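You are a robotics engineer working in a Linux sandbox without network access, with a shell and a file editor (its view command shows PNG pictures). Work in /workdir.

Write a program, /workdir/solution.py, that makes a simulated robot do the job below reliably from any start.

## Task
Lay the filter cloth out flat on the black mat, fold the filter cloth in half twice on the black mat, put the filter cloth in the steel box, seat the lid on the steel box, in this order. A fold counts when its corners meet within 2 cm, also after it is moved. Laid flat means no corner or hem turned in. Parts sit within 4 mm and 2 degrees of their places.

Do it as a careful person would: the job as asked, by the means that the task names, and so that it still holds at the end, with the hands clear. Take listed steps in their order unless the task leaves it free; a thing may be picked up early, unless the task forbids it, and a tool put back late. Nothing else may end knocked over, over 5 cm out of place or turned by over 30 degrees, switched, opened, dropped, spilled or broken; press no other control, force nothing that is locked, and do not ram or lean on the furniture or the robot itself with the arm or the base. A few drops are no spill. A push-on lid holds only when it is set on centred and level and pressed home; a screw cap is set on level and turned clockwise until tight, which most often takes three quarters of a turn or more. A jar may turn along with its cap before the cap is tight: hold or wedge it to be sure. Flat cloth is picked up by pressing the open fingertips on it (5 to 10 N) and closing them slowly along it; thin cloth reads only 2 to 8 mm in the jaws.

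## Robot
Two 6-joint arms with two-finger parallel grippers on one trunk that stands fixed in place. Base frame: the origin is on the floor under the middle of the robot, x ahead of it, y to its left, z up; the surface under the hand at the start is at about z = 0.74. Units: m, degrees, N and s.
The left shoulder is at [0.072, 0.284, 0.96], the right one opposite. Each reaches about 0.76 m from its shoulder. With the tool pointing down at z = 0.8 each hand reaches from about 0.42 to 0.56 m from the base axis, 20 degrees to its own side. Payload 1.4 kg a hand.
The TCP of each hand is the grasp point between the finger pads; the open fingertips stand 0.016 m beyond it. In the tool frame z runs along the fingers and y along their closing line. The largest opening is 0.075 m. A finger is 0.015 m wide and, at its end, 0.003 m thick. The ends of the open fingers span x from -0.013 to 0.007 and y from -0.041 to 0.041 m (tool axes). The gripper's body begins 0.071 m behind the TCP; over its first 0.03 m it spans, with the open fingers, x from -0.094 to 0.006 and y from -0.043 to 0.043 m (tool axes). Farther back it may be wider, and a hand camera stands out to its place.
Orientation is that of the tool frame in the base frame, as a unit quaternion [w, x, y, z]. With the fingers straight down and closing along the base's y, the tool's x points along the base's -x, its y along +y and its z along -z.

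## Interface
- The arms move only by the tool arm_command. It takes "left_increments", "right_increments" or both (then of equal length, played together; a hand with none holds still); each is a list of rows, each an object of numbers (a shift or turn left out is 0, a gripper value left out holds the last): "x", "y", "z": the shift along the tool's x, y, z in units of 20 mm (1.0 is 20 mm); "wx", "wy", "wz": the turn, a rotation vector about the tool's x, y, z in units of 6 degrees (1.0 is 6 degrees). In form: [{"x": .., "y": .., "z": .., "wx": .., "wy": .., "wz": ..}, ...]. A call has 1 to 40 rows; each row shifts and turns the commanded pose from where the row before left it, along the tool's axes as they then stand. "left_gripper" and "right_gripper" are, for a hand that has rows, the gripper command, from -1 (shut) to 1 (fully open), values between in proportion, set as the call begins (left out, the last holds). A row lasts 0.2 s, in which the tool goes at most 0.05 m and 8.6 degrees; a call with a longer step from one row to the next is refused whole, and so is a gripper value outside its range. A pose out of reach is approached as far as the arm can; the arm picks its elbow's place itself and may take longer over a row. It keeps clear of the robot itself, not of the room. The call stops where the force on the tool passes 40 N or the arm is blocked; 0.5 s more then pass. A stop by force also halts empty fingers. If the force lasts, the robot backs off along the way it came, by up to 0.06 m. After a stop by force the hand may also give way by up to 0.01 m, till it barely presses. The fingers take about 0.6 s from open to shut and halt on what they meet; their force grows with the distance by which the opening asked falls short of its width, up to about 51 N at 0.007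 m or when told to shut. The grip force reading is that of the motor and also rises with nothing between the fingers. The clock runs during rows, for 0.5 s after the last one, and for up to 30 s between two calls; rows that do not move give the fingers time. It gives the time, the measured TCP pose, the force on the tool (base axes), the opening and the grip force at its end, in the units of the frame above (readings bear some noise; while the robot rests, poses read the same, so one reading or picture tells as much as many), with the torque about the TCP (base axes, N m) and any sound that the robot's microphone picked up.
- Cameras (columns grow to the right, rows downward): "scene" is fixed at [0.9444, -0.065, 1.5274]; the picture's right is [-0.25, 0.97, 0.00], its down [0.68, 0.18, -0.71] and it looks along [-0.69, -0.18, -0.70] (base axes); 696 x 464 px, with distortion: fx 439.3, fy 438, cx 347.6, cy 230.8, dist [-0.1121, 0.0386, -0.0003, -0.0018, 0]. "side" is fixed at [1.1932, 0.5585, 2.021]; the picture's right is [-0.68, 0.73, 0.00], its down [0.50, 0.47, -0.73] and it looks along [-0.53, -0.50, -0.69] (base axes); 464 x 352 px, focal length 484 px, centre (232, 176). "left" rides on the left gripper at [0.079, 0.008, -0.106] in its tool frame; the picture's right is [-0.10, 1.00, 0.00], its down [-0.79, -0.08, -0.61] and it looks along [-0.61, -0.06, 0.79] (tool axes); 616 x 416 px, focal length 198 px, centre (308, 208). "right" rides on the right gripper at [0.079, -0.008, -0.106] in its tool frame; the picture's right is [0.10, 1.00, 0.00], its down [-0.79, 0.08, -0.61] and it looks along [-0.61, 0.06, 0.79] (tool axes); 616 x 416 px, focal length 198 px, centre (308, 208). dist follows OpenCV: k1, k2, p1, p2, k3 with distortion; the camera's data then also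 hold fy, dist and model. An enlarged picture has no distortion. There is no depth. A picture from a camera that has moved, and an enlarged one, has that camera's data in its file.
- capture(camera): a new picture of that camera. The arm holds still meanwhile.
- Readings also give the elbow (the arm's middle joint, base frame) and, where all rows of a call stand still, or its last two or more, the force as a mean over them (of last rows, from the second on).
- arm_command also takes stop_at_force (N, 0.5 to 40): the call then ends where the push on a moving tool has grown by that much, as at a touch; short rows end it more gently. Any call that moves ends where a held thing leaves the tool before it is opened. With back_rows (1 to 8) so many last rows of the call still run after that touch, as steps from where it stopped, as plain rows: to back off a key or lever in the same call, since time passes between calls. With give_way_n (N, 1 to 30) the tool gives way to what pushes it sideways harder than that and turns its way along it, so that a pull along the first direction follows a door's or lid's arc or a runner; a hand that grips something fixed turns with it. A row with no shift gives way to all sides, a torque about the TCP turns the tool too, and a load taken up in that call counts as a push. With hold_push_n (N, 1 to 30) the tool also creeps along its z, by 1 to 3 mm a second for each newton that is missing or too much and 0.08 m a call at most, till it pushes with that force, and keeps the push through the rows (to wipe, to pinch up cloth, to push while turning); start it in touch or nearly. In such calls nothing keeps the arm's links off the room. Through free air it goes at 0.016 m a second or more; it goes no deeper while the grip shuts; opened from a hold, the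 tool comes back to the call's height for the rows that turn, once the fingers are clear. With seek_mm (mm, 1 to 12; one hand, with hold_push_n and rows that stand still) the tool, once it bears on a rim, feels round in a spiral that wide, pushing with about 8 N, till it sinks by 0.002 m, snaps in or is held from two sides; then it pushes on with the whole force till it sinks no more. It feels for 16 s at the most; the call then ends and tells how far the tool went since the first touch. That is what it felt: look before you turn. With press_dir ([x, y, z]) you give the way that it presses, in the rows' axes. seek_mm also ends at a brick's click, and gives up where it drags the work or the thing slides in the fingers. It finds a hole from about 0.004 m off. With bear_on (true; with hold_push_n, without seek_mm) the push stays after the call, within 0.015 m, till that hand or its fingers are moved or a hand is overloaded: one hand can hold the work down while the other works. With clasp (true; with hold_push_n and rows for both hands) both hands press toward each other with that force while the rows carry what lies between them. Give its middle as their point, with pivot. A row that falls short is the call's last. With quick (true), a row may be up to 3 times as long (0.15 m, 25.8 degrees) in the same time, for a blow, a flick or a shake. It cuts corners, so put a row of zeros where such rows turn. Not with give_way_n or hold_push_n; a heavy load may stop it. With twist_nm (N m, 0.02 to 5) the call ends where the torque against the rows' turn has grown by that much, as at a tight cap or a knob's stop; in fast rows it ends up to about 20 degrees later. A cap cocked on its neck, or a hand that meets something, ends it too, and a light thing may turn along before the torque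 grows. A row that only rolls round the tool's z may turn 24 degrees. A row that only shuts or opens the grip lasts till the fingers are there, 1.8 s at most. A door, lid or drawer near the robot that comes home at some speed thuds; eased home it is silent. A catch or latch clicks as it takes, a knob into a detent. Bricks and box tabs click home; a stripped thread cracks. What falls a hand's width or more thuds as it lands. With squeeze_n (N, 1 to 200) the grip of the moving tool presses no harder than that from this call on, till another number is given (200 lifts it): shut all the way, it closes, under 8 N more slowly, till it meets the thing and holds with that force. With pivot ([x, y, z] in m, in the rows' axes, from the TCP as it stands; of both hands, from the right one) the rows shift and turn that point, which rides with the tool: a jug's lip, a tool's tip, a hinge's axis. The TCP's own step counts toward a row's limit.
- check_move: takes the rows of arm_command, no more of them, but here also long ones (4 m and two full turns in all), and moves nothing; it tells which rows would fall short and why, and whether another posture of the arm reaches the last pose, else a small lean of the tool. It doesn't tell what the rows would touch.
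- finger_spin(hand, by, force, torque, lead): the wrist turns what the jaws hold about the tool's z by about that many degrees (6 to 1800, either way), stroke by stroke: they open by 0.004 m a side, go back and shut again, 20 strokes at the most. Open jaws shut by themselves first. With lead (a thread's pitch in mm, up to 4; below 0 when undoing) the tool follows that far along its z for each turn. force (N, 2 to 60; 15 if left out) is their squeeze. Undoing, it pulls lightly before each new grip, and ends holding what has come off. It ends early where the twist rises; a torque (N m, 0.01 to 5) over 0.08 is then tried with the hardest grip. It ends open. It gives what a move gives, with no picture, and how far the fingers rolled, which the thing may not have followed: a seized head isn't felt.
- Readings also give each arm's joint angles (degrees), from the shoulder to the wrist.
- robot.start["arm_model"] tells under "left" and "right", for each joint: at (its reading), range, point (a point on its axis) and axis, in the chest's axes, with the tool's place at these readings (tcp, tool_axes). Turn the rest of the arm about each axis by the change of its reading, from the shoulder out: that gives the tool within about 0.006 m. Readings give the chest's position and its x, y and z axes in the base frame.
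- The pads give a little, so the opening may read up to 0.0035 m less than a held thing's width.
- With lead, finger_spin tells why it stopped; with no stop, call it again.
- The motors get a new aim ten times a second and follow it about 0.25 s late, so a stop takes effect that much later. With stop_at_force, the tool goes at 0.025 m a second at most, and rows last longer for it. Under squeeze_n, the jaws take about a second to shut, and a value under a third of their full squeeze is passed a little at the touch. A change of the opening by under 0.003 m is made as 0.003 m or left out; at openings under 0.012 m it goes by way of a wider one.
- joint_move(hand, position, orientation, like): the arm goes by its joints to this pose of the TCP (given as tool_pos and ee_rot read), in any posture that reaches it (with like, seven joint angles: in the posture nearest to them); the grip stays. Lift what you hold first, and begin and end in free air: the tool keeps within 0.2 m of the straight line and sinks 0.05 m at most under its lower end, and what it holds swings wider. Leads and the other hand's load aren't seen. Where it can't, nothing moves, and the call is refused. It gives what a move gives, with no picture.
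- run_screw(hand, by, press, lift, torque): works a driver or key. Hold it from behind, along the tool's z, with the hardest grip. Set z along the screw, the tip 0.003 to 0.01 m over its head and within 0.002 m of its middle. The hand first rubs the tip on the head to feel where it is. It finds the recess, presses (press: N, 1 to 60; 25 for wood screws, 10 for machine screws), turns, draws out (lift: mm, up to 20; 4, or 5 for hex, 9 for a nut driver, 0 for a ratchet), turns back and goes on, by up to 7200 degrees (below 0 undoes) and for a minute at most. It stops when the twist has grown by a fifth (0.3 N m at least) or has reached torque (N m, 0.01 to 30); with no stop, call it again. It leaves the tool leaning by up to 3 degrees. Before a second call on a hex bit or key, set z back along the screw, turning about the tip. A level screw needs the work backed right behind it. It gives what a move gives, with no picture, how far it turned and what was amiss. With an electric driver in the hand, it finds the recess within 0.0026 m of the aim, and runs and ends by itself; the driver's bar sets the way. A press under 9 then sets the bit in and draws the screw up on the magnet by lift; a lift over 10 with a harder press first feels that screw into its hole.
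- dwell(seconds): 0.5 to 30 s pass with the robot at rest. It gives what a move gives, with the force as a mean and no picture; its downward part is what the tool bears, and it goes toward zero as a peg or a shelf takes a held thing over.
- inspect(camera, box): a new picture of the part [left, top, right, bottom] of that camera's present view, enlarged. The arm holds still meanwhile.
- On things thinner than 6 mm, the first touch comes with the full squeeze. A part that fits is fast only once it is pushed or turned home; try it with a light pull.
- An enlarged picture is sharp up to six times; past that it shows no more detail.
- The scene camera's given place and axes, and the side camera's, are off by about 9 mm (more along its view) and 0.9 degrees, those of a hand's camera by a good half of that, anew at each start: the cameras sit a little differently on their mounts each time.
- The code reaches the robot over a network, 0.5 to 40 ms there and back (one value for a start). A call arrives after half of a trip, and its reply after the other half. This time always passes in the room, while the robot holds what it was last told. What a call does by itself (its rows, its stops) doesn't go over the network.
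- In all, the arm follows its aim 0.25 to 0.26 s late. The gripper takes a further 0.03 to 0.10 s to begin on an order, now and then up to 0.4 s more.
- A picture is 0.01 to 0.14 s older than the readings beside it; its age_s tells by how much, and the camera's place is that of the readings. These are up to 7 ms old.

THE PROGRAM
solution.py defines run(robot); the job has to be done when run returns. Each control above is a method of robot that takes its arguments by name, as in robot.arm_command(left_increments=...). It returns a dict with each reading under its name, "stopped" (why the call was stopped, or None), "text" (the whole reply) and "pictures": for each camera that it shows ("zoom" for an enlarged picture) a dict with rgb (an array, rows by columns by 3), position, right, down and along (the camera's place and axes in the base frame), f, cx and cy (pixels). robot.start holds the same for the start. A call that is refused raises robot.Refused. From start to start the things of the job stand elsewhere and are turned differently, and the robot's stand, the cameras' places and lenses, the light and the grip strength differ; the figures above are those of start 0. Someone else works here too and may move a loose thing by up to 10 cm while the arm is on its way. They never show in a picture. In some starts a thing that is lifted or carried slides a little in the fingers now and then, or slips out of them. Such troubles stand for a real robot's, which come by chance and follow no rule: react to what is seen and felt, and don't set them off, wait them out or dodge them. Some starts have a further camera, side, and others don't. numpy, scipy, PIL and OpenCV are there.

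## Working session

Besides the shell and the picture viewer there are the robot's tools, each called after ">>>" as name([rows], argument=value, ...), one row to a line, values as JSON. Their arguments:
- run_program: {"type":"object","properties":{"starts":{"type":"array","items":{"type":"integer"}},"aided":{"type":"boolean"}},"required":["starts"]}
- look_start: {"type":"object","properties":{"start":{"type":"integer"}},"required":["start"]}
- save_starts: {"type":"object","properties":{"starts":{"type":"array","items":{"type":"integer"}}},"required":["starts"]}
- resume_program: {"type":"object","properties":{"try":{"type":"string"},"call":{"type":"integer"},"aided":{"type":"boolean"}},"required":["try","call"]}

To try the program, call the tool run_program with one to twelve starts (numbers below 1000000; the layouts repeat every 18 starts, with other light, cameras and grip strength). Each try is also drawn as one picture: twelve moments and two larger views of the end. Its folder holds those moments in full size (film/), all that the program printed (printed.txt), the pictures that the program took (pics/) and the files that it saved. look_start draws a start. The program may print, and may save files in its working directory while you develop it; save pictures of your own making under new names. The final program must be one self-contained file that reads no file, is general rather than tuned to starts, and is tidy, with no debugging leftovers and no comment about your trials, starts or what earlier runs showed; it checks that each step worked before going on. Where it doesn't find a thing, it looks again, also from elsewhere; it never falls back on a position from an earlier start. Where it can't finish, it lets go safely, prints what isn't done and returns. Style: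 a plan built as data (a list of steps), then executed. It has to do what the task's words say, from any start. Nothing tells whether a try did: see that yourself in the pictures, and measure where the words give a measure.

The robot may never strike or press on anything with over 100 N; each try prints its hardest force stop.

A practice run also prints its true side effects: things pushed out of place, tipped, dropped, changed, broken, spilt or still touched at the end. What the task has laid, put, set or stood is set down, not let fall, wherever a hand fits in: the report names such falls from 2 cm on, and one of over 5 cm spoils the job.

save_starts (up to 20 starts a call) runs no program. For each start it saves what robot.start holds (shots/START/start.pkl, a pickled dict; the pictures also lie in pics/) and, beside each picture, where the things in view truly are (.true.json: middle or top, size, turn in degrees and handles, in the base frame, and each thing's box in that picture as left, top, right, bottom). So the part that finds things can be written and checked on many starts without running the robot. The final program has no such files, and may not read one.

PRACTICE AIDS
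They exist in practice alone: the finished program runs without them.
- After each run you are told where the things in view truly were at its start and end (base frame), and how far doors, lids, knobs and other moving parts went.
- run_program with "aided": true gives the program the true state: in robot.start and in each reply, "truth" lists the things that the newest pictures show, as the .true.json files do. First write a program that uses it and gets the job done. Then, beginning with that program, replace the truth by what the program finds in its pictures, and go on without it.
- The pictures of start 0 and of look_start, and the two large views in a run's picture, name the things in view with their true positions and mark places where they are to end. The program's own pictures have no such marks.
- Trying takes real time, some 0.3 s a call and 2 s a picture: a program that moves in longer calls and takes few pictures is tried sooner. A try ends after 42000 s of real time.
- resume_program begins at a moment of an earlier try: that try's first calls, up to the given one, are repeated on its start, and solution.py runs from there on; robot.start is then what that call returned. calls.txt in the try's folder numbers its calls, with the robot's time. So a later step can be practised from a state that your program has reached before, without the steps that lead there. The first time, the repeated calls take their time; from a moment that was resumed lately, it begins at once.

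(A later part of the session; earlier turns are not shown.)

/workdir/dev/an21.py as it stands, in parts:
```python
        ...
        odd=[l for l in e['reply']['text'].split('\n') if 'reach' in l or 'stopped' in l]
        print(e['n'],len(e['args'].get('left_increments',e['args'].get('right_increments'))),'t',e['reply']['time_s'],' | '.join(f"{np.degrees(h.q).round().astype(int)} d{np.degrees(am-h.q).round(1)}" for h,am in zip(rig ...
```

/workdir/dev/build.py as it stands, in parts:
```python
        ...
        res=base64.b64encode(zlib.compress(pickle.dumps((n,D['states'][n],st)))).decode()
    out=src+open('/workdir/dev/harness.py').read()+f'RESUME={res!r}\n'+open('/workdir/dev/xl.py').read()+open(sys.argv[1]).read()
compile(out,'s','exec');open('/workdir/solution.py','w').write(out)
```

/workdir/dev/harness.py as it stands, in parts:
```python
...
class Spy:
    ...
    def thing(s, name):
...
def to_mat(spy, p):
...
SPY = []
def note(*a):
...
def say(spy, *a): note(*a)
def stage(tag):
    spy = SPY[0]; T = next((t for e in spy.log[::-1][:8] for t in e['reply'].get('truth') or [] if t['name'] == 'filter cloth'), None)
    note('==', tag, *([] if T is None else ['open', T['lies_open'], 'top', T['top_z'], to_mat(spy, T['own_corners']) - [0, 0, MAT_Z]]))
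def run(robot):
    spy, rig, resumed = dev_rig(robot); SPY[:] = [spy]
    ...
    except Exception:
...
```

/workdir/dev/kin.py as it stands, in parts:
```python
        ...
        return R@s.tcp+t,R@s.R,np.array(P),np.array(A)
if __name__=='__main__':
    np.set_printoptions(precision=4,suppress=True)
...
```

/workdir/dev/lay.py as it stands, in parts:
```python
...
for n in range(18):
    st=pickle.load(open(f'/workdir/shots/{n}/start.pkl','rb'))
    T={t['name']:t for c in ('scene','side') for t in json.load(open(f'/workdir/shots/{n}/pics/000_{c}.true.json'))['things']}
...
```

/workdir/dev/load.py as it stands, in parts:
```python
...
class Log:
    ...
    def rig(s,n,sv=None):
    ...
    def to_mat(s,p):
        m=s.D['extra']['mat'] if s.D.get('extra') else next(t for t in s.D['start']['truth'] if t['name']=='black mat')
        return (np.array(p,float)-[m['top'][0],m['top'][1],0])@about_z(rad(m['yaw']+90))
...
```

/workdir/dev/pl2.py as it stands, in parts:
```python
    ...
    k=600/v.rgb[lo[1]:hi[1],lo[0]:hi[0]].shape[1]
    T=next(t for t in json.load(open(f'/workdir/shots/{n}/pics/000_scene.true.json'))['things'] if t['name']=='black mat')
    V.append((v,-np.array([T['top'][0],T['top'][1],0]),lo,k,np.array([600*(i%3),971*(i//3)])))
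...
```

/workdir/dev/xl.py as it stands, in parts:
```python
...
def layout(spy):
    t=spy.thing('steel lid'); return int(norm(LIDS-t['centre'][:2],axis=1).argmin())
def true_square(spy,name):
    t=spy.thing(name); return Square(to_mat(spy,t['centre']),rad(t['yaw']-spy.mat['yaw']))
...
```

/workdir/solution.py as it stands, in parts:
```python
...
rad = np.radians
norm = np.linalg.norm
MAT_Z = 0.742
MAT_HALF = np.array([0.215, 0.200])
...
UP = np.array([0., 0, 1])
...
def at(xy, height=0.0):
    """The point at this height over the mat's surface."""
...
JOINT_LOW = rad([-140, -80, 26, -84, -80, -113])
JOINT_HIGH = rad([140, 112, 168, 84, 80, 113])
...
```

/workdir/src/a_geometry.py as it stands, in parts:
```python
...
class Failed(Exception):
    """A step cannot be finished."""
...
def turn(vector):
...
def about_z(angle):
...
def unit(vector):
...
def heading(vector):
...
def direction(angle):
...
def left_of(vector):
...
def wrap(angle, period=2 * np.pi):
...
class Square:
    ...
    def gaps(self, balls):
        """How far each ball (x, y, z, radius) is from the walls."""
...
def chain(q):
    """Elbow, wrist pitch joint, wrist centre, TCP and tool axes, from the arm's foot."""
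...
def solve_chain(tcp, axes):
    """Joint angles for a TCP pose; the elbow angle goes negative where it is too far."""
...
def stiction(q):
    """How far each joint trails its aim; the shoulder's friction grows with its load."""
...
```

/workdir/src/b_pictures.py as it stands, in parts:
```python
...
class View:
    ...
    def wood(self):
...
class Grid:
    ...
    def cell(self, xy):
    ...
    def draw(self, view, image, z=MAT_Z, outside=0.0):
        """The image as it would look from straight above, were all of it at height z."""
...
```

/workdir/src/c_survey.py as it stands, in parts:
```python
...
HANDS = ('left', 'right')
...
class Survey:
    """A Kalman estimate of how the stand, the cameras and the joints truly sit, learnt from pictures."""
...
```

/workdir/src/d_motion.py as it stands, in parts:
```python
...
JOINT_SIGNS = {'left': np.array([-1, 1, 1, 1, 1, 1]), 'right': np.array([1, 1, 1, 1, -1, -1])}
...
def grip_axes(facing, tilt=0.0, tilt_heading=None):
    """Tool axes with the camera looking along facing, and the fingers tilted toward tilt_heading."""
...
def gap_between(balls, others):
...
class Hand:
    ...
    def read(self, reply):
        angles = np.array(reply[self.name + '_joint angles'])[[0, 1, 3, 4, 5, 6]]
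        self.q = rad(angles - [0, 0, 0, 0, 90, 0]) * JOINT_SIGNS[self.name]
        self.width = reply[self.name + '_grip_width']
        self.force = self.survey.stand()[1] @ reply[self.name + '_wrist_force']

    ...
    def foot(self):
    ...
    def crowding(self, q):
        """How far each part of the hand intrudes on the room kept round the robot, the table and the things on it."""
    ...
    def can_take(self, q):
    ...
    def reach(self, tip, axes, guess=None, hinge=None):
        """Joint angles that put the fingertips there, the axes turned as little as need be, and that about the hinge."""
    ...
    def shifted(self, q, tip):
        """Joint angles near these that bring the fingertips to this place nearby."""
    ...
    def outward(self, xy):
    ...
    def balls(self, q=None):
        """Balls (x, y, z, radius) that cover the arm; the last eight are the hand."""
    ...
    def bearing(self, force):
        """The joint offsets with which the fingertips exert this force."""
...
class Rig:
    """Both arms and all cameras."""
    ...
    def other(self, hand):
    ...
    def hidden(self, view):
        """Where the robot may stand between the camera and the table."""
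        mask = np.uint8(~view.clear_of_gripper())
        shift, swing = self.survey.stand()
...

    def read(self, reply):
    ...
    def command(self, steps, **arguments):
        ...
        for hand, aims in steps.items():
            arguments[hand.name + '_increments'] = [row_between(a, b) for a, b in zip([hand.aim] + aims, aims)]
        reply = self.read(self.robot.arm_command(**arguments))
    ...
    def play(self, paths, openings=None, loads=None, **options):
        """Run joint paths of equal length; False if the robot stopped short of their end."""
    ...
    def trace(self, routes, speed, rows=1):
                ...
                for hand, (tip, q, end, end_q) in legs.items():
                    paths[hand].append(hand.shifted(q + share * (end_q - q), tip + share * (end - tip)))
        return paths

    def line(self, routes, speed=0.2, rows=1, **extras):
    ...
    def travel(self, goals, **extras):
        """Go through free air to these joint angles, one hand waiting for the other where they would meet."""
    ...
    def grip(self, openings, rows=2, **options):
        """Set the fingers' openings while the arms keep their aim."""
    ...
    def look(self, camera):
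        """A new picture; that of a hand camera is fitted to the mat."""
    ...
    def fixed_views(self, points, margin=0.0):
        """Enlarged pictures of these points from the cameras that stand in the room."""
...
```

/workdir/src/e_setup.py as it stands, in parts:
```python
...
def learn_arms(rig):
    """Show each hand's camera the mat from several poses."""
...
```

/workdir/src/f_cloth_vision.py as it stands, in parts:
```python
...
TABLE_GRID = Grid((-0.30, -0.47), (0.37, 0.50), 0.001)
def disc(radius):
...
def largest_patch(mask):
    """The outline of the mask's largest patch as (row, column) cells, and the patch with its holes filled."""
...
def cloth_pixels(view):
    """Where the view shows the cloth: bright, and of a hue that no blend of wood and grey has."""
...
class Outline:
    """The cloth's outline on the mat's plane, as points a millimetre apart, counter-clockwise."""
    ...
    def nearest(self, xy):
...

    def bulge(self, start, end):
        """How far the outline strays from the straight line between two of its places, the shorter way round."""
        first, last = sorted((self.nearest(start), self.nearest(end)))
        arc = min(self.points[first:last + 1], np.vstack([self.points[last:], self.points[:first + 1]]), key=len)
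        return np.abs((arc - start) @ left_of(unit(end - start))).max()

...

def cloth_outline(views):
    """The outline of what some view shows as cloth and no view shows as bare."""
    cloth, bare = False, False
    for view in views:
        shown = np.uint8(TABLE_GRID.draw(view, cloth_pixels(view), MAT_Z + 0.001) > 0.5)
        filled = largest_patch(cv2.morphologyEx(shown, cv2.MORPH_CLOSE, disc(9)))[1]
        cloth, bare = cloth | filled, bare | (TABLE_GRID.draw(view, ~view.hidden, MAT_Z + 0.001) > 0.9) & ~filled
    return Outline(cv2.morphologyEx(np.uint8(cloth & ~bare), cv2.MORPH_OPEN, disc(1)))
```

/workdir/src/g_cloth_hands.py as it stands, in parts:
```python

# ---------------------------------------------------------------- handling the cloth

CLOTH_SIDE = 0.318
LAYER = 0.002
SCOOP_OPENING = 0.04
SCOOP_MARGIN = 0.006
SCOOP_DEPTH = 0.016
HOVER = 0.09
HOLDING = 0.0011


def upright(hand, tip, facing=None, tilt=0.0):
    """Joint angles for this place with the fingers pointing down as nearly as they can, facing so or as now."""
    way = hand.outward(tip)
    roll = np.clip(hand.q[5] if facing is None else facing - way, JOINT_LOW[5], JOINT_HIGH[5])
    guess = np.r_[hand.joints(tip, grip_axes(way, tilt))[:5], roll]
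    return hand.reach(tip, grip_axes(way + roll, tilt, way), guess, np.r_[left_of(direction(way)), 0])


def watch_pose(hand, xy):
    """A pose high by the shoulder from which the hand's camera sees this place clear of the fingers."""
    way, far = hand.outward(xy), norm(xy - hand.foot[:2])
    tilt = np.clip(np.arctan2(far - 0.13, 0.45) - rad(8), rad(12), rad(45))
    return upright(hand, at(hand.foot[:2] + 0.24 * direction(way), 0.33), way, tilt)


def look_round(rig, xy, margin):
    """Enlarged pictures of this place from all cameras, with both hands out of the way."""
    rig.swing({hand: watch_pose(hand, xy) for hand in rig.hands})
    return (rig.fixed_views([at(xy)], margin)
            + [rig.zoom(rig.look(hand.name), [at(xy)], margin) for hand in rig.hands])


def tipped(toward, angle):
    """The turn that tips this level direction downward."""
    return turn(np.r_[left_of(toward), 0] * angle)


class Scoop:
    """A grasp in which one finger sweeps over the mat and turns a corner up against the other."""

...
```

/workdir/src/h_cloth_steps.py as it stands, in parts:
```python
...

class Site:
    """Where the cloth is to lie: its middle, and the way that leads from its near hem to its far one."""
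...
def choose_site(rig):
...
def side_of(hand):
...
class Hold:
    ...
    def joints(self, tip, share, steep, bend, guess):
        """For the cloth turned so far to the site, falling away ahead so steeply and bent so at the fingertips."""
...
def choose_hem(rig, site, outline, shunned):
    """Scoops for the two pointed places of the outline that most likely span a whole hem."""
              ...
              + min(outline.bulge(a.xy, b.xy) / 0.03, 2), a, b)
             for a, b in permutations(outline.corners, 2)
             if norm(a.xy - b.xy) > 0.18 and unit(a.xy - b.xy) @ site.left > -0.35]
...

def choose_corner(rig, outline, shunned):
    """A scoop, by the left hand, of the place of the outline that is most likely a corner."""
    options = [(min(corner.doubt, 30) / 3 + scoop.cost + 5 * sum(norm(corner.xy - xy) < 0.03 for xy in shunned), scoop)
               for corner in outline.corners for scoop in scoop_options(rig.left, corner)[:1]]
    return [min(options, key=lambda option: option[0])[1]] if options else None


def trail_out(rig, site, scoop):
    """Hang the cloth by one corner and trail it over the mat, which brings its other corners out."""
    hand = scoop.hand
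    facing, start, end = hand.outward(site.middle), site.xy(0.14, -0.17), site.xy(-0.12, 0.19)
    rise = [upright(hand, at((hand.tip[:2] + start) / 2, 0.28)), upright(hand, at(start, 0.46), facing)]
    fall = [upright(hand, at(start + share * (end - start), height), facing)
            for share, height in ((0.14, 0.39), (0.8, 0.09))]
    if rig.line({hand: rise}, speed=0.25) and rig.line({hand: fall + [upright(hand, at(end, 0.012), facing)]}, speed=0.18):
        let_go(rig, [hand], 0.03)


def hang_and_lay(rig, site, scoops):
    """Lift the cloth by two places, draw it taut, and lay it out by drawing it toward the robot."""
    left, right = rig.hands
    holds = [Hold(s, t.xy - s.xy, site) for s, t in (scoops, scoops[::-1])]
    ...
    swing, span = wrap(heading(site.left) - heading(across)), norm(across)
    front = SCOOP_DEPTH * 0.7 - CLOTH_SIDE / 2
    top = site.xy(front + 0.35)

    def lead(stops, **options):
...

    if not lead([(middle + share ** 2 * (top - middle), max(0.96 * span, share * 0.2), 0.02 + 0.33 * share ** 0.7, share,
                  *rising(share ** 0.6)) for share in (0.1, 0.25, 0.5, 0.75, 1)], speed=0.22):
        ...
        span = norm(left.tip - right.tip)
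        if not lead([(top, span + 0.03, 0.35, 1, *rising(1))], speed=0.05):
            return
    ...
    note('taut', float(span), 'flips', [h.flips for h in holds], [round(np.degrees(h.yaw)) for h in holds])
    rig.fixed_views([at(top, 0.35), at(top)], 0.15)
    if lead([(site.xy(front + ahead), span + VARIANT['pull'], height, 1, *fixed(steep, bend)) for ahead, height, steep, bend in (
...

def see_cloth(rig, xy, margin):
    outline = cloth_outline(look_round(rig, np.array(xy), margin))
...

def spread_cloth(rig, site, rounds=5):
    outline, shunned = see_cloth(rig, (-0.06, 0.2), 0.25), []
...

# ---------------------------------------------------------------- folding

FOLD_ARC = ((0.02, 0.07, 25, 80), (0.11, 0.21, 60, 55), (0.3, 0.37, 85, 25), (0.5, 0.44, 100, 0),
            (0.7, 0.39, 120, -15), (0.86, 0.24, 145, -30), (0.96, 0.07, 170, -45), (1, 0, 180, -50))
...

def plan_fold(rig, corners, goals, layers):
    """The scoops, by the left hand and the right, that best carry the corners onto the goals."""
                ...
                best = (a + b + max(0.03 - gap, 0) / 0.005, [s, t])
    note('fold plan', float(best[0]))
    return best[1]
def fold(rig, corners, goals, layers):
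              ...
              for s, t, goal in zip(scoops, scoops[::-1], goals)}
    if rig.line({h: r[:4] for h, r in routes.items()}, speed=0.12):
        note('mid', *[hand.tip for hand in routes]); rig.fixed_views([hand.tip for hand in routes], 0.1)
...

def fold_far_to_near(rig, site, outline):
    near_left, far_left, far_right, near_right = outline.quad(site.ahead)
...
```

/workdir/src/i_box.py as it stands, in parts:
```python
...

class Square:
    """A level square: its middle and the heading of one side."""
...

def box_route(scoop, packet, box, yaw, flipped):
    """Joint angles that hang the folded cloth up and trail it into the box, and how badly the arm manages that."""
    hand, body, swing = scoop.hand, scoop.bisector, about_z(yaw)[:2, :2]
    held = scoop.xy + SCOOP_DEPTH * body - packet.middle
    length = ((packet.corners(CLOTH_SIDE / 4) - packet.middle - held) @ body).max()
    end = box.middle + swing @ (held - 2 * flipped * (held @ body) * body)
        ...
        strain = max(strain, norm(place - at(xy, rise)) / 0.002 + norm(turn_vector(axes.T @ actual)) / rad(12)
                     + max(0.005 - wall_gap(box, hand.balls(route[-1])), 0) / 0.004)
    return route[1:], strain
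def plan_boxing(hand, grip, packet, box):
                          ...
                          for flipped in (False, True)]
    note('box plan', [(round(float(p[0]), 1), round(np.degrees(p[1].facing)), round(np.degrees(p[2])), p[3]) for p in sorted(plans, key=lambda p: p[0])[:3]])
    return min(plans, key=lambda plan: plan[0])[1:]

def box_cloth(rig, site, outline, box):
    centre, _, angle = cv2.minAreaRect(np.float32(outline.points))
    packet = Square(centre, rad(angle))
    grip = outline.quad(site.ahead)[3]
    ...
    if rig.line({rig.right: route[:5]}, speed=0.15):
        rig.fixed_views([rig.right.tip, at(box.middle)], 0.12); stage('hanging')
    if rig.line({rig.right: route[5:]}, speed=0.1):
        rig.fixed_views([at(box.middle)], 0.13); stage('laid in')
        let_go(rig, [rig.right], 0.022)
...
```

```bash
cd /workdir && python3 - <<'E'
p='src/f_cloth_vision.py'; s=open(p).read()
a=s.index('def cloth_outline')
s=s[:a]+'''def cloth_outline(views):
    """The outline of what some view shows as cloth and no view shows as bare."""
    cloth, bare = False, False
    for view in views:
        pixels, light = cloth_pixels(view), view.logs[..., 1]
        pale = ~pixels & ~view.wood() & (light > (np.median(light[pixels]) - 0.3 if pixels.any() else np.inf))
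        unknown = view.hidden | (cv2.dilate(cv2.erode(np.uint8(pale), disc(2)), disc(4)) > 0)
        shown = np.uint8(TABLE_GRID.draw(view, pixels, MAT_Z + 0.001) > 0.5)
        filled = largest_patch(cv2.morphologyEx(shown, cv2.MORPH_CLOSE, disc(9)))[1]
        cloth, bare = cloth | filled, bare | (TABLE_GRID.draw(view, ~unknown, MAT_Z + 0.001) > 0.9) & ~filled
    return Outline(cv2.morphologyEx(np.uint8(cloth & ~bare), cv2.MORPH_OPEN, disc(1)))
'''
open(p,'w').write(s)

open('src/g_cloth_hands.py','w').write('''

# ---------------------------------------------------------------- handling the cloth

CLOTH_SIDE = 0.318
LAYER = 0.002
SCOOP_OPENINGS = {1: 0.028, 2: 0.044, 4: 0.052}
SCOOP_MARGIN = 0.007
PRESS_FORCE = 7.0
HOVER = 0.09
HOLDING = 0.0011


def upright(hand, tip, facing=None, tilt=0.0):
    """Joint angles for this place with the fingers pointing down as nearly as they can, facing so or as now."""
    way = hand.outward(tip)
    roll = np.clip(hand.q[5] if facing is None else facing - way, JOINT_LOW[5], JOINT_HIGH[5])
    guess = np.r_[hand.joints(tip, grip_axes(way, tilt))[:5], roll]
    return hand.reach(tip, grip_axes(way + roll, tilt, way), guess, np.r_[left_of(direction(way)), 0])


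def watch_pose(hand, xy):
    """A pose high by the shoulder from which the hand's camera sees this place clear of the fingers."""
    way, far = hand.outward(xy), norm(xy - hand.foot[:2])
    tilt = np.clip(np.arctan2(far - 0.13, 0.45) - rad(8), rad(12), rad(45))
    return upright(hand, at(hand.foot[:2] + 0.24 * direction(way), 0.33), way, tilt)


def look_round(rig, xy, margin):
    """Pictures of this place from all cameras, with both hands out of the way."""
    rig.travel({hand: watch_pose(hand, xy) for hand in rig.hands})
    return rig.fixed_views([at(xy)], margin) + [rig.look(hand.name) for hand in rig.hands]


def tipped(toward, angle):
    """The turn that tips this level direction downward."""
    return turn(np.r_[left_of(toward), 0] * angle)


class Scoop:
    """A grasp in which one finger holds the cloth down and the other sweeps a corner up against it."""

    def __init__(self, hand, xy, bisector, layers, swing, side, least_tilt):
        self.hand, self.xy, self.bisector, self.layers = hand, xy, bisector, layers
        self.style, self.opening = (swing, side, least_tilt), SCOOP_OPENINGS[layers]
        self.inward = direction(heading(bisector) + swing)
        self.facing = hand.outward(xy) + wrap(heading(self.inward) + side * np.pi / 2 - hand.outward(xy))
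        self.middle = xy + self.inward * (self.opening / 2 - SCOOP_MARGIN) + self.opening / 2 * (
            bisector - self.inward * np.cos(swing))
        self.pinch = self.middle + 0.35 * self.opening * self.inward
        lean = tipped(self.inward, -layers * LAYER / 2 / self.opening)
        for self.tilt in np.arange(least_tilt, rad(43), rad(2)):
            self.axes = lean @ grip_axes(self.facing, self.tilt)
            self.q = hand.joints(at(self.middle), self.axes)
            self.possible = hand.can_take(self.q)
            if self.possible:
                break
        fingers = hand.fingers(self.q, self.opening)
        self.possible = self.possible and all(thing.gaps(fingers).min() > 0.004 for thing in hand.obstacles.values())
        self.balls = hand.balls(self.q)
        self.cost = (self.tilt / rad(30)) ** 2 + (swing / rad(25)) ** 2

    def pose(self, height, xy=None):
        tip = at(self.middle if xy is None else xy, height + 0.005 * np.sin(self.tilt) + self.layers * LAYER / 4)
        return self.hand.reach(tip, self.axes, self.q, self.axes[:, 1])

    def aimed(self, outline, within):
        """This scoop, put right by an outline seen from close by; None if its place is not in that."""
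        if not len(outline.points):
            return None
        corners = [corner.xy for corner in outline.corners if corner.inward @ self.bisector > 0.3]
        places = sorted(corners, key=lambda xy: norm(xy - self.xy)) + [outline.points[outline.nearest(self.xy)]]
        xy = next((xy for xy in places if norm(xy - self.xy) < within), None)
        return None if xy is None else Scoop(self.hand, xy, self.bisector, self.layers, *self.style)

    def miss(self):
        return self.hand.tip[:2] - self.middle

    def holds(self):
        return self.hand.width > HOLDING + (self.layers - 1) * 0.6 * LAYER

    def hem(self, toward):
        """The heading of the corner's hem that runs more nearly that way."""
        angle = wrap(heading(toward) - heading(self.bisector))
        return heading(toward) - angle + np.copysign(np.pi / 4, angle)

    def carrying(self, hem, yaw, over, bend):
        """Axes that keep a line of this heading level, the cloth yawed, turned over about it and bent at the tips."""
        body = left_of(direction(hem)) * np.sign(left_of(direction(hem)) @ self.bisector)
        return about_z(yaw) @ tipped(body, over) @ tipped(self.inward, bend - np.pi / 2) @ self.axes


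def scoop_options(hand, corner, layers=1, tilts=(0,), swings=(0, 15, -15, 30, -30)):
    """The scoops of this corner that the hand can make, the easiest first."""
    options = [Scoop(hand, corner.xy, corner.inward, layers, rad(swing), side, rad(tilt))
               for swing in swings for side in (1, -1) for tilt in tilts]
    return sorted((scoop for scoop in options if scoop.possible), key=lambda scoop: scoop.cost)


def press_down(rig, scoops):
    """Set the open fingertips on their places, once more if they miss, and press."""
    rig.line({s.hand: [s.pose(0.024)] for s in scoops}, rows=3)
    astray, leads = scoops, dict.fromkeys(scoops, 0.0)
    for _ in range(2):
        rig.line({s.hand: [s.pose(0.009, s.middle + leads[s])] for s in astray}, rows=2)
        rig.line({s.hand: [s.pose(-0.003, s.middle + leads[s])] for s in astray}, speed=0.03)
        note(' miss', *[np.array([s.miss() @ s.inward, s.miss() @ left_of(s.inward)]) for s in astray])
        astray = [s for s in astray if abs(s.miss() @ s.inward) > 0.0035 or norm(s.miss()) > 0.006]
        leads = {s: -0.7 * s.miss() for s in astray}
        if not astray or _:
            break
        rig.line({s.hand: [s.pose(0.02, s.middle + leads[s])] for s in astray}, rows=2)
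    rig.play({s.hand: [s.hand.goal] for s in scoops}, loads={s.hand: s.hand.bearing(-PRESS_FORCE * UP) for s in scoops})


def take(rig, scoops, within=0.025):
    """Look closely, press the open fingers down and shut them slowly; the scoops as made, or None."""
    made = {scoop.hand: scoop for scoop in scoops}
    for _ in range(3):
        if not rig.travel({s.hand: s.pose(HOVER) for s in scoops}, openings={s.hand: s.opening for s in scoops}):
            return None
        scoops = [s.aimed(cloth_outline([rig.look(s.hand.name)]), within) for s in scoops]
        if None in scoops:
            note('aim failed')
            return None
        made.update({s.hand: s for s in scoops})
        press_down(rig, scoops)
        note(*[f'press {s.hand.name[0]} {(s.xy * 1e3).round()} in {np.degrees(heading(s.inward)):.0f} face {np.degrees(s.facing):.0f} tilt {np.degrees(s.tilt):.0f} z{(s.hand.tip[2] - MAT_Z) * 1e3:.0f} off {s.miss() @ s.inward * 1e3:.0f},{s.miss() @ left_of(s.inward) * 1e3:.0f} F{s.hand.force[2]:.0f} |' for s in scoops])
        rig.grip({s.hand: 0.0 for s in scoops}, rows=4, squeeze_n=30)
        for scoop in scoops:
            scoop.pinch = scoop.hand.tip[:2]
        rig.line({s.hand: [s.pose(0.009, s.pinch)] for s in scoops}, speed=0.1)
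        stage('held', scoops)
        scoops = [scoop for scoop in scoops if not scoop.holds()]
        if not scoops:
            return list(made.values())
        rig.grip({scoop.hand: scoop.opening for scoop in scoops})
        rig.line({s.hand: [s.pose(0.05, s.pinch)] for s in scoops})
    return None


def let_go(rig, hands, opening=0.018):
    """Open the fingers a little and draw them back off the cloth."""
    rig.grip(dict.fromkeys(hands, opening), rows=2)
    routes = {}
    for hand in hands:
        tip, axes = hand.pose()
        back = hand.reach(tip - 0.024 * axes[:, 2] + 0.006 * UP, axes, hand.q)
        routes[hand] = [back, upright(hand, np.r_[hand.pose(back)[0][:2], max(MAT_Z + HOVER, tip[2] + 0.03)])]
    rig.line(routes, speed=0.12)


def put_down(rig):
    """Lower whatever the hands still hold to just over the mat, and let it go."""
    for hand in rig.hands:
        if hand.opening == 0 and hand.width > HOLDING and hand.tip[2] > MAT_Z + 0.04:
            side = side_of(hand)
            place = np.clip(hand.tip[:2] * [1, side], [-0.12, 0.08], [0.05, 0.14]) * [1, side]
            rig.line({hand: [upright(hand, at(place, 0.015))]}, speed=0.15)
        if hand.opening == 0:
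            let_go(rig, [hand], 0.03)
''')

p='src/h_cloth_steps.py'; s=open(p).read()
a=s.index('def choose_corner('); b=s.index('def hang_and_lay')
s=s[:a]+'''def choose_corner(rig, outline, shunned):
    """A scoop, by the left hand if it can, of the place of the outline that is most likely a corner."""
    options = [(min(corner.doubt, 30) / 3 + scoop.cost + 4 * (hand is rig.right)
                + 5 * sum(norm(corner.xy - xy) < 0.03 for xy in shunned), scoop)
               for corner in outline.corners for hand in rig.hands for scoop in scoop_options(hand, corner)[:1]]
    return [min(options, key=lambda option: option[0])[1]] if options else None


def trail_out(rig, site, scoop):
    """Hang the cloth by one corner and trail it over the mat, which brings its other corners out."""
    hand, side = scoop.hand, side_of(scoop.hand)
    start, end = site.xy(0.14, 0.02 - 0.17 * side), site.xy(-0.11, 0.03 + 0.16 * side)
    facing = hand.outward(site.middle)
    rise = [upright(hand, at((hand.tip[:2] + start) / 2, 0.28)), upright(hand, at(start, 0.46), facing)]
    fall = [upright(hand, at(start + share * (end - start), height), facing)
            for share, height in ((0.14, 0.39), (0.8, 0.09), (1, 0.012))]
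    if rig.line({hand: rise}, speed=0.25) and rig.line({hand: fall}, speed=0.18):
        let_go(rig, [hand], 0.03)


'''+s[b:]
s=s.replace("front = SCOOP_DEPTH * 0.7 - CLOTH_SIDE / 2\n    top = site.xy(front + 0.35)","front = 0.01 - CLOTH_SIDE / 2\n    top = site.xy(front + 0.34)")
s=s.replace("0.02 + 0.33 * share ** 0.7","0.02 + 0.32 * share ** 0.7").replace("(top, span + 0.03, 0.35, 1,","(top, span + 0.03, 0.34, 1,")
a=s.index("    rig.fixed_views([at(top, 0.35), at(top)], 0.15)"); b=s.index('def see_cloth')
s=s[:a]+'''    aside = np.array([max(-0.13 - site.xy(front)[0], 0.02), 0.035]) * (span > CLOTH_SIDE + 0.035)
    if lead([(site.xy(front + ahead) + aside * (1 - ahead / 0.3), span + VARIANT['pull'], height, 1, *fixed(steep, bend))
             for ahead, height, steep, bend in LAYING], speed=0.16):
        stage('laid', scoops)
        let_go(rig, rig.hands)


def flaw(outline, site):
    """How far the outline is from the whole square lying on the mat; under 1, no corner or hem is turned in."""
    quad = outline.quad(site.ahead)
    if quad is None:
        return np.inf
    sides = [(a.xy, b.xy) for a, b in zip(quad, quad[1:] + quad[:1])]
    note('quad', 'sides', np.array([norm(a - b) for a, b in sides]), 'bulge', np.array([outline.bulge(a, b, 0.03) for a, b in sides]), 'blunt', np.array([c.blunt for c in quad]), 'angle', [round(np.degrees(c.angle)) for c in quad])
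    return max([(1 - outline.area / CLOTH_SIDE ** 2) / 0.04]
               + [max(c.blunt / 0.009, (np.abs(c.xy) - MAT_HALF).max() / 0.008) for c in quad]
               + [max((CLOTH_SIDE - norm(a - b)) / 0.016, outline.bulge(a, b, 0.03) / 0.012) for a, b in sides])


'''+s[b:]
s=s.replace('''class Site:''','''LAYING = ((0.3, 0.295, 85, -35), (0.2, 0.19, 70, -5), (0.11, 0.09, 45, 20), (0.05, 0.035, 20, 40), (0, 0.014, 0, 50))


class Site:''')
a=s.index('def spread_cloth'); b=s.index('# ---------------------------------------------------------------- folding')
s=s[:a]+'''def spread_cloth(rig, site, rounds=8):
    outline, shunned = see_cloth(rig, (-0.06, 0.2), 0.25), []
    for tried in range(rounds):
        heap = outline.area < 0.035 and np.ptp(outline.points, axis=0).max() < 0.27 or outline.middle[1] > 0.2
        scoops = (not heap and choose_hem(rig, site, outline, shunned)) or choose_corner(rig, outline, shunned)
        made = scoops and take(rig, scoops, 0.035)
        shunned = [] if made else shunned + [scoop.xy for scoop in scoops or []]
        if made and len(made) == 2:
            hang_and_lay(rig, site, made)
        elif made:
            trail_out(rig, site, made[0])
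        put_down(rig)
        outline = see_cloth(rig, (0.0, 0.04), 0.24)
        if flaw(outline, site) < 1 + VARIANT['lax'] * tried:
            return outline
    raise Failed('the cloth does not lie flat')


'''+s[b:]
a=s.index('FOLD_ARC = '); b=s.index('def plan_fold')
s=s[:a]+'''FOLD_ARC = ((0.02, 0.07), (0.11, 0.21), (0.3, 0.37), (0.5, 0.44), (0.7, 0.39), (0.86, 0.24), (0.96, 0.07), (1, 0))


def fold_route(scoop, other, goal, lowest):
    """Joint angles that carry a scooped corner over onto the goal, and how badly the arm manages that."""
    hand, hem = scoop.hand, scoop.hem(other.xy - scoop.xy)
    along, inset = direction(hem), scoop.pinch - scoop.xy
    start, end = scoop.pinch, goal + 2 * (inset @ along) * along - inset
    route, strain = [scoop.q], 0.0
    for share, rise in FOLD_ARC:
        tip = at(start + share * (end - start) - 0.003 * along, lowest + rise * norm(end - start))
        over = np.pi - 2 * np.arctan2(rise, share)
        axes = scoop.carrying(hem, 0, over, np.pi / 2 - over * 140 / 180)
        route.append(hand.reach(tip, axes, route[-1], np.r_[along, 0]))
        place, actual = hand.pose(route[-1])
        strain = max(strain, norm(place - tip) / 0.002 + norm((axes.T - actual.T) @ np.r_[along, 0]) / 0.3)
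    return route[1:], strain


'''+s[b:]
a=s.index("    if rig.line({h: r[:4] for h, r in routes.items()}"); b=s.index('def fold_far_to_near')
s=s[:a]+'''    if rig.line({h: r[:5] for h, r in routes.items()}, speed=0.12):
        stage('mid', scoops, 0.1)
    if rig.line({h: r[5:] for h, r in routes.items()}, speed=0.1):
        note('folded', *[hand.tip - hand.pose(r[-1])[0] for hand, r in routes.items()], 'goals', *goals, [round(np.degrees(np.arccos(-h.pose()[1][2, 2]))) for h in rig.hands])
        stage('down', scoops, 0.08)
        let_go(rig, rig.hands)
    put_down(rig)


'''+s[b:]
s=s.replace("outline.corners, 2)","outline.corners, 2)")
open(p,'w').write(s)

p='src/f_cloth_vision.py'; s=open(p).read()
s=s.replace('''    def bulge(self, start, end):
        """How far the outline strays from the straight line between two of its places, the shorter way round."""''','''    def bulge(self, start, end, skip=0.0):
        """How far the outline strays from the straight line between two of its places, the shorter way round."""''')
s=s.replace('''        return np.abs((arc - start) @ left_of(unit(end - start))).max()''','''        middle = np.minimum(norm(arc - start, axis=1), norm(arc - end, axis=1)) >= skip
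        return np.abs((arc[middle] - start) @ left_of(unit(end - start))).max(initial=0)''')
open(p,'w').write(s)

p='src/i_box.py'; s=open(p).read()
a=s.index('class Square:'); b=s.index('def box_route')
s=s[:a]+s[b:]
s=s.replace("held = scoop.xy + SCOOP_DEPTH * body - packet.middle","held = scoop.pinch - packet.middle").replace("packet.corners(CLOTH_SIDE / 4)","packet.corners()")
s=s.replace("max(0.005 - wall_gap(box, hand.balls(route[-1])), 0)","max(0.005 - box.gaps(hand.balls(route[-1])).min(), 0)")
s=s.replace("Square(centre, rad(angle))","Square(centre, rad(angle), CLOTH_SIDE / 4)")
s=s.replace("rig.fixed_views([rig.right.tip, at(box.middle)], 0.12); stage('hanging')","stage('hanging', made, 0.2)").replace("rig.fixed_views([at(box.middle)], 0.13); stage('laid in')","stage('laid in', made, 0.17)")
s=s.replace("def box_cloth(rig, site, outline, box):\n","def box_cloth(rig, site, outline):\n    box = rig.obstacles['box']\n")
open(p,'w').write(s)

p='dev/harness.py'; s=open(p).read()
a=s.index('def stage(tag)'); b=s.index('def run(robot)')
s=s[:a]+'''def stage(tag, scoops=None, margin=None):
    spy = SPY[0]; rig = spy.rig; n0 = spy.n
    if scoops:
        if margin: rig.fixed_views([s.hand.tip for s in scoops], margin)
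        elif spy.truth: spy.capture(camera=scoops[0].hand.name)
    T = next((t for e in spy.log[::-1][:(spy.n - n0 if scoops else 6)] for t in e['reply'].get('truth') or [] if t['name'] == 'filter cloth'), None)
    if spy.truth and TRUE_THINGS: true_things(spy)
    if T is None: return note('==', tag, *[f'w{s.hand.width * 1e4:.0f}' for s in scoops or []])
    C = to_mat(spy, T['own_corners'])
    if not scoops: return note('==', tag, 'open', T['lies_open'], 'top', T['top_z'], C - [0, 0, MAT_Z])
    out = []
    for s in scoops:
        t, A = s.hand.pose(); k = np.argsort(norm(C - t, axis=1))[:s.layers]
        out += [f'{s.hand.name[0]} w{s.hand.width * 1e4:.0f} z{(t[2] - MAT_Z) * 1e3:.0f} pinch {(s.pinch - s.xy) @ s.inward * 1e3:.0f} tool', (C[k] - t) @ A]
    note('  ', tag, *out)
'''+s[b:]
open(p,'w').write(s)
p='dev/xl.py'; s=open(p).read()
a=s.index('def true_square')
s=s[:a]+'''TRUE_THINGS=True
def last_truth(spy,name):
    return next((t for e in spy.log[::-1] for t in e['reply'].get('truth') or [] if t['name']==name),None) or next(t for t in spy.start['truth'] if t['name']==name)
def true_square(spy,name,half=.103,height=.048):
    t=last_truth(spy,name); return Square(to_mat(spy,t['centre']),rad(t['yaw']-spy.mat['yaw']),half,height)
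def true_things(spy):
    spy.rig.obstacles.update(box=true_square(spy,'steel box',.103,.048),lid=true_square(spy,'steel lid',.105,.008),knob=true_square(spy,'steel lid',.014,.035))
VARIANT=dict(pull=.008,short=0,drop=.018,last=75,grip='side',along=0,lax=.12)
'''
open(p,'w').write(s)
E
cat > dev/x7.py <<'E'
ARCS=[((0.02, 0.07), (0.11, 0.21), (0.3, 0.37), (0.5, 0.44), (0.7, 0.39), (0.86, 0.24), (0.96, 0.07), (1, 0)),
      ((0.02, 0.07), (0.11, 0.2), (0.3, 0.32), (0.5, 0.36), (0.68, 0.3), (0.83, 0.17), (0.95, 0.05), (1, 0)),
      ((0.02, 0.07), (0.11, 0.17), (0.3, 0.22), (0.5, 0.22), (0.7, 0.18), (0.85, 0.11), (0.96, 0.04), (1, 0))]
def experiment(spy,rig,resumed):
    global FOLD_ARC
    n=layout(spy); true_things(spy); k=[1,2,4,5,7,8,9,10,12,13,14,17].index(n)
    SCOOP_OPENINGS[1]=(.024,.030)[k%2]; FOLD_ARC=ARCS[k%3]
    VARIANT.update([dict(grip='corner',short=.025,drop=.022),dict(along=-.03)][k//2%2]); note(n,SCOOP_OPENINGS,'arc',k%3,VARIANT)
    learn_arms(rig); site=choose_site(rig)
    o=spread_cloth(rig,site,6); o=fold_far_to_near(rig,site,o); o=fold_left_to_right(rig,site,o); box_cloth(rig,site,o)
E
cat src/i_box.py | head -20; cat dev/k2.py
```

```text
# ---------------------------------------------------------------- into the box

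BOX_HALF = 0.1015
BOX_RIM = 0.048


def box_route(scoop, packet, box, yaw, flipped):
    """Joint angles that hang the folded cloth up and trail it into the box, and how badly the arm manages that."""
    hand, body, swing = scoop.hand, scoop.bisector, about_z(yaw)[:2, :2]
    held = scoop.pinch - packet.middle
    length = ((packet.corners() - packet.middle - held) @ body).max()
    end = box.middle + swing @ (held - 2 * flipped * (held @ body) * body)
    onward = swing @ body * (1 - 2 * flipped)
    touch = length - VARIANT['short']
    lifting = [(packet.middle + held + share * length * body, rise, 0, over, bend) for share, rise, over, bend in (
        (0.15, 0.4 * length, 35, 45), (0.5, 0.85 * length, 70, 15), (0.6, length + 0.085, 90, 0))]
    laying = [(end + share * touch * onward, rise, yaw, 180 - over if flipped else over, -bend if flipped else bend)
              for share, rise, over, bend in ((1, length + 0.085, 90, 0), (1, length + 0.004, 90, 0),
exec(open('/workdir/dev/load.py').read())
note=lambda *a:0; VARIANT=dict(pull=.008,bend=50)
class C:
    def __init__(s,xy,a): s.xy=np.array(xy); s.inward=direction(rad(a))
for run in ('008_start1','008_start6','008_start17','008_start12','008_start3','008_start9'):
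    rig=Log(run).rig(30); site=choose_site(rig); print(run,rig.left.foot,site.middle); h=.159
    NL,FL,FR,NR=C(site.xy(-h,h),-45),C(site.xy(h,h),-135),C(site.xy(h,-h),135),C(site.xy(-h,-h),45)
    ML,MR=C(site.xy(0,h),-135),C(site.xy(0,-h),135)
    for cs,gs,l in (((FL,FR),(NL.xy,NR.xy),1),((ML,NL),(MR.xy,NR.xy),2)):
        t=time.time(); sc=plan_fold(rig,cs,gs,l); t=time.time()-t
        if sc is None: print('none'); continue
        R=[fold_route(s,o,g,(2*l+3)*LAYER) for s,o,g in zip(sc,sc[::-1],gs)]
        print(f' {t:.1f}s',[[round(np.degrees(x)) for x in(s.style[0],s.facing,s.tilt)] for s in sc],'strain',[round(float(r[1]),1) for r in R],'gaps',[round(gap_between(rig.left.balls(a),rig.right.balls(b))*1e3) for a,b in zip(*[[s.pose(HOVER),s.q]+r[0] for s,r in zip(sc,R)])],'end z',[h_.pose(r[0][-1])[1][:,2].round(2) for h_,r in zip(rig.hands,R)])
```

```bash
cd /workdir && cat > dev/dry.py <<'E'
# dry.py layout.. : kinematic dry run of the cloth steps with scripted outlines
exec(open('/workdir/dev/load.py').read())
VERB='-v' in sys.argv
def note(*a):
    if VERB or a[0] in('fold plan','box plan'): print('   ',*a)
def stage(*a): pass
VARIANT=dict(pull=.008,short=0.025,drop=.022,last=75,grip='corner',along=-.03,lax=.12)
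class Kin:
    Refused=RuntimeError
    def __init__(s,start):
        s.start=start; s.t=0; s.q={h:rad(np.array(start[h+'_joint angles'])[[0,1,3,4,5,6]]-[0,0,0,0,90,0])*JOINT_SIGNS[h] for h in HANDS}; s.c={h:q.copy() for h,q in s.q.items()}; s.w=dict.fromkeys(HANDS,.075); s.rig=None; s.worst={}
    def reply(s):
        r=dict(stopped=None,text='',time_s=s.t)
        for h in HANDS:
            r[h+'_joint angles']=np.insert(np.degrees(s.q[h]*JOINT_SIGNS[h])+[0,0,0,0,90,0],2,0); r[h+'_grip_width']=s.w[h]; r[h+'_wrist_force']=np.zeros(3)
        return r
    def arm_command(s,**k):
        n=len(k.get('left_increments') or k['right_increments']); assert 0<n<=40; s.t+=.2*n+.5
        for i in range(n):
            for h in HANDS:
                if h+'_increments' in k:
                    row=k[h+'_increments'][i]; tcp,A=chain(s.c[h])[3:]; d=.02*np.array([row[a] for a in 'xyz']); w=rad(6)*np.array([row[a] for a in('wx','wy','wz')]); assert norm(d)<=.05 and norm(w)<=rad(8.6)
                    s.c[h]=solve_chain(tcp+A@d,A@turn(w)); st=stiction(s.q[h]); s.q[h]=np.clip(s.q[h],s.c[h]-st,s.c[h]+st)
            B=[x.balls(s.q[x.name]) for x in s.rig.hands]
            for key,v in [('arms',gap_between(*B))]+[('crowd'+x.name[0],-x.crowding(s.q[x.name]).max()) for x in s.rig.hands]+[(nm,min(t.gaps(b).min() for b in B)) for nm,t in s.rig.obstacles.items()]: s.worst[key]=min(s.worst.get(key,9),v)
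        for h in HANDS:
            if h+'_gripper' in k: s.w[h]=max((k[h+'_gripper']+1)/2*.075,.008)
        return s.reply()
    def dwell(s,seconds): s.t+=seconds; return s.reply()
    def report(s,tag): print(f'  {tag} t={s.t:.0f}',{k:round(float(v)*1e3) for k,v in s.worst.items()}); s.worst={}
def poly(P):
    m=np.zeros(TABLE_GRID.xy.shape[:2],np.uint8); cv2.fillPoly(m,[np.int32(TABLE_GRID.cell(np.array(P))[:,::-1]*16)],1,shift=4); return Outline(m)
NOW=[None]
def cloth_outline(v): return NOW[0]
Rig.look=Rig.zoom=lambda s,*a:None
Rig.fixed_views=lambda s,*a:[]
def make(n):
    st=pickle.load(open(f'/workdir/shots/{n}/start.pkl','rb')); T={t['name']:t for t in json.load(open(f'/workdir/shots/{n}/pics/000_scene.true.json'))['things']}; m=T['black mat']
    sv=Survey(st,np.array(m['top'][:2]),rad(m['yaw']+90)); r=Kin(st); rig=r.rig=Rig(r,sv)
    sq=lambda t,*a:Square((np.array(t['centre'])-m['top'])@about_z(rad(m['yaw']+90)),rad(t['yaw']-m['yaw']),*a)
    rig.obstacles.update(box=sq(T['steel box'],.103,.048),lid=sq(T['steel lid'],.105,.008),knob=sq(T['steel lid'],.014,.035))
    return r,rig
def rect(site,a,b,c,d): return poly([site.xy(a,c),site.xy(b,c),site.xy(b,d),site.xy(a,d)])
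if __name__=='__main__':
  for n in [int(a) for a in sys.argv[1:] if a!='-v']:
    r,rig=make(n); site=choose_site(rig); h=.159; print(n,site.middle); t0=time.time()
    look_round(rig,np.zeros(2),.2); r.report('start')
    NOW[0]=poly([(-.07,.26),(-.2,.37),(-.08,.45),(.02,.36)]); trail_out(rig,site,take(rig,choose_corner(rig,NOW[0],[]))[0]); look_round(rig,np.zeros(2),.2); r.report('trail')
    for tag,o in (('tri',poly([(-.13,.28),(-.13,-.15),(.09,.07)])),('sq',rect(site,-h,h,-h,h))):
        NOW[0]=o; sc=take(rig,choose_hem(rig,site,o,[])); print('   ',[s.xy for s in sc]); hang_and_lay(rig,site,sc); look_round(rig,np.zeros(2),.2); r.report(tag)
    print('  flaw',flaw(o,site))
    fold_far_to_near(rig,site,o); r.report('fold1'); NOW[0]=o=rect(site,-h,0,-h,h)
    fold_left_to_right(rig,site,o); r.report('fold2'); NOW[0]=o=rect(site,-h,0,-h,0)
    box_cloth(rig,site,o); r.report('box'); print('  cpu',round(time.time()-t0))
E
python3 dev/dry.py 14 2 8
```

```text
14 [0.034 0.032]
  start t=3 {'arms': 212, 'crowdl': 0, 'crowdr': -10, 'box': 196, 'lid': 373, 'knob': 418}
  trail t=30 {'arms': 119, 'crowdl': 0, 'crowdr': 0, 'box': 196, 'lid': 337, 'knob': 403}
    [array([0.09, 0.07]), array([-0.13, -0.15])]
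  tri t=67 {'arms': 149, 'crowdl': 0, 'crowdr': -1, 'box': -10, 'lid': 108, 'knob': 173}
    [array([-0.125,  0.191]), array([-0.125, -0.127])]
  sq t=106 {'arms': 143, 'crowdl': 0, 'crowdr': -1, 'box': -6, 'lid': 108, 'knob': 170}
  flaw 0.0736213036945602
    fold plan 2.219708643265636
  fold1 t=132 {'arms': 131, 'crowdl': -11, 'crowdr': -7, 'box': 10, 'lid': 17, 'knob': 69}
    fold plan 7.81533697739413
  fold2 t=164 {'arms': -31, 'crowdl': -1, 'crowdr': -9, 'box': 48, 'lid': 108, 'knob': 236}
    box plan [(0.4, -45, 0, True), (0.5, -45, 0, False), (0.5, -45, 0, True)]
  box t=192 {'arms': 107, 'crowdl': -1, 'crowdr': 0, 'box': -4, 'lid': 98, 'knob': 163}
  cpu 17
2 [-0.041  0.032]
  start t=3 {'arms': 267, 'crowdl': 0, 'crowdr': -12, 'box': 236, 'lid': 397, 'knob': 455}
  trail t=31 {'arms': 153, 'crowdl': 0, 'crowdr': 0, 'box': 274, 'lid': 339, 'knob': 395}
    [array([0.09, 0.07]), array([-0.13, -0.15])]
  tri t=73 {'arms': 185, 'crowdl': -25, 'crowdr': -1, 'box': -10, 'lid': 130, 'knob': 190}
    [array([-0.2  ,  0.191]), array([-0.2  , -0.127])]
  sq t=112 {'arms': 142, 'crowdl': 0, 'crowdr': -1, 'box': -6, 'lid': 135, 'knob': 194}
  flaw 0.07362130369455583
    fold plan 3.6478144190173696
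  fold1 t=139 {'arms': 137, 'crowdl': -19, 'crowdr': -26, 'box': -18, 'lid': 23, 'knob': 122}
    fold plan 6.152650862305639
  fold2 t=171 {'arms': -37, 'crowdl': -13, 'crowdr': -23, 'box': 12, 'lid': 160, 'knob': 278}
    box plan [(0.5, -45, 0, False), (0.5, -45, 0, True), (0.7, -45, 0, True)]
  box t=198 {'arms': 123, 'crowdl': 0, 'crowdr': 0, 'box': -7, 'lid': 187, 'knob': 261}
  cpu 18
8 [-0.016  0.032]
  start t=3 {'arms': 234, 'crowdl': 0, 'crowdr': -14, 'box': 166, 'lid': 355, 'knob': 418}
  trail t=31 {'arms': 187, 'crowdl': 0, 'crowdr': 0, 'box': 233, 'lid': 335, 'knob': 402}
    [array([0.09, 0.07]), array([-0.13, -0.15])]
  tri t=68 {'arms': 151, 'crowdl': 0, 'crowdr': -5, 'box': -12, 'lid': 130, 'knob': 203}
    [array([-0.175,  0.191]), array([-0.175, -0.127])]
  sq t=106 {'arms': 140, 'crowdl': 0, 'crowdr': -1, 'box': -6, 'lid': 128, 'knob': 203}
  flaw 0.07362130369455583
    fold plan 2.5180705027227805
  fold1 t=133 {'arms': 133, 'crowdl': -6, 'crowdr': -28, 'box': -20, 'lid': 24, 'knob': 102}
    fold plan 8.992670876920226
  fold2 t=161 {'arms': -28, 'crowdl': 0, 'crowdr': -12, 'box': 47, 'lid': 160, 'knob': 232}
    box plan [(0.9, -45, 0, False), (0.9, -45, 0, True), (1.0, -45, 0, False)]
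  box t=188 {'arms': 62, 'crowdl': 0, 'crowdr': 0, 'box': 1, 'lid': 183, 'knob': 277}
  cpu 20
```

```bash
cd /workdir && python3 - <<'E'
p='src/d_motion.py'; s=open(p).read()
s=s.replace('''                    paths[hand].append(hand.shifted(q + share * (end_q - q), tip + share * (end - tip)))
''','''                    place = tip + share * (end - tip)
                    between = hand.shifted(q + share * (end_q - q), place)
                    if share < 1 and hand.crowding(between).max() > 0.003:
                        between = hand.reach(place, hand.pose(between)[1], between)
                    paths[hand].append(between)
''')
open(p,'w').write(s)
p='dev/dry.py'; s=open(p).read()
s=s.replace("s.worst[key]=min(s.worst.get(key,9),v)","s.worst[key]=min(s.worst.get(key,(9,'')),(v,who))")
s=s.replace("s.t+=.2*n+.5\n","s.t+=.2*n+.5\n        import inspect; who='/'.join([f.function for f in inspect.stack(0) if f.function not in('arm_command','command','play','line','<module>')][:2])\n")
s=s.replace("{k:round(float(v)*1e3) for k,v in s.worst.items()}","{k:(round(float(v)*1e3),w) for k,(v,w) in s.worst.items() if v<(-.004 if k[0]=='c' else .012)}")
open(p,'w').write(s)
E
python3 dev/dry.py 14 2 8
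```

```text
14 [0.034 0.032]
  start t=3 {}
  trail t=30 {}
    [array([0.09, 0.07]), array([-0.13, -0.15])]
  tri t=67 {'box': (-10, 'lead/hang_and_lay')}
    [array([-0.125,  0.191]), array([-0.125, -0.127])]
  sq t=106 {'box': (-6, 'grip/let_go')}
  flaw 0.0736213036945602
    fold plan 2.219708643265636
  fold1 t=133 {'crowdl': (-11, 'take/fold'), 'crowdr': (-7, 'take/fold'), 'box': (10, 'fold/fold_far_to_near')}
    fold plan 7.81533697739413
  fold2 t=165 {'arms': (-34, 'travel/look_round'), 'crowdr': (-5, 'fold/fold_left_to_right')}
    box plan [(0.4, -45, 0, True), (0.5, -45, 0, False), (0.5, -45, 0, True)]
  box t=193 {'box': (-4, 'box_cloth')}
  cpu 19
2 [-0.041  0.032]
  start t=3 {}
  trail t=31 {}
    [array([0.09, 0.07]), array([-0.13, -0.15])]
  tri t=73 {'crowdl': (-25, 'take'), 'box': (-10, 'lead/hang_and_lay')}
    [array([-0.2  ,  0.191]), array([-0.2  , -0.127])]
  sq t=112 {'box': (-6, 'grip/let_go')}
  flaw 0.07362130369455583
    fold plan 3.6478144190173696
  fold1 t=140 {'crowdl': (-22, 'take/fold'), 'crowdr': (-26, 'press_down/take'), 'box': (-18, 'press_down/take')}
    fold plan 6.152650862305639
  fold2 t=171 {'arms': (-37, 'let_go/fold'), 'crowdl': (-13, 'let_go/fold'), 'crowdr': (-4, 'fold/fold_left_to_right'), 'box': (11, 'fold/fold_left_to_right')}
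    box plan [(0.5, -45, 0, False), (0.5, -45, 0, True), (0.7, -45, 0, True)]
  box t=199 {'box': (-7, 'box_cloth')}
  cpu 20
8 [-0.016  0.032]
  start t=3 {}
  trail t=30 {}
    [array([0.09, 0.07]), array([-0.13, -0.15])]
  tri t=68 {'crowdr': (-5, 'grip/let_go'), 'box': (-12, 'grip/let_go')}
    [array([-0.175,  0.191]), array([-0.175, -0.127])]
  sq t=106 {'box': (-6, 'grip/let_go')}
  flaw 0.07362130369455583
    fold plan 2.5180705027227805
  fold1 t=133 {'crowdl': (-6, 'take/fold'), 'crowdr': (-17, 'take/fold'), 'box': (-9, 'take/fold')}
    fold plan 8.992670876920226
  fold2 t=161 {'arms': (-28, 'travel/look_round'), 'crowdr': (-9, 'fold/fold_left_to_right')}
    box plan [(0.9, -45, 0, False), (0.9, -45, 0, True), (1.0, -45, 0, False)]
  box t=188 {'box': (1, 'box_cloth')}
  cpu 21
```

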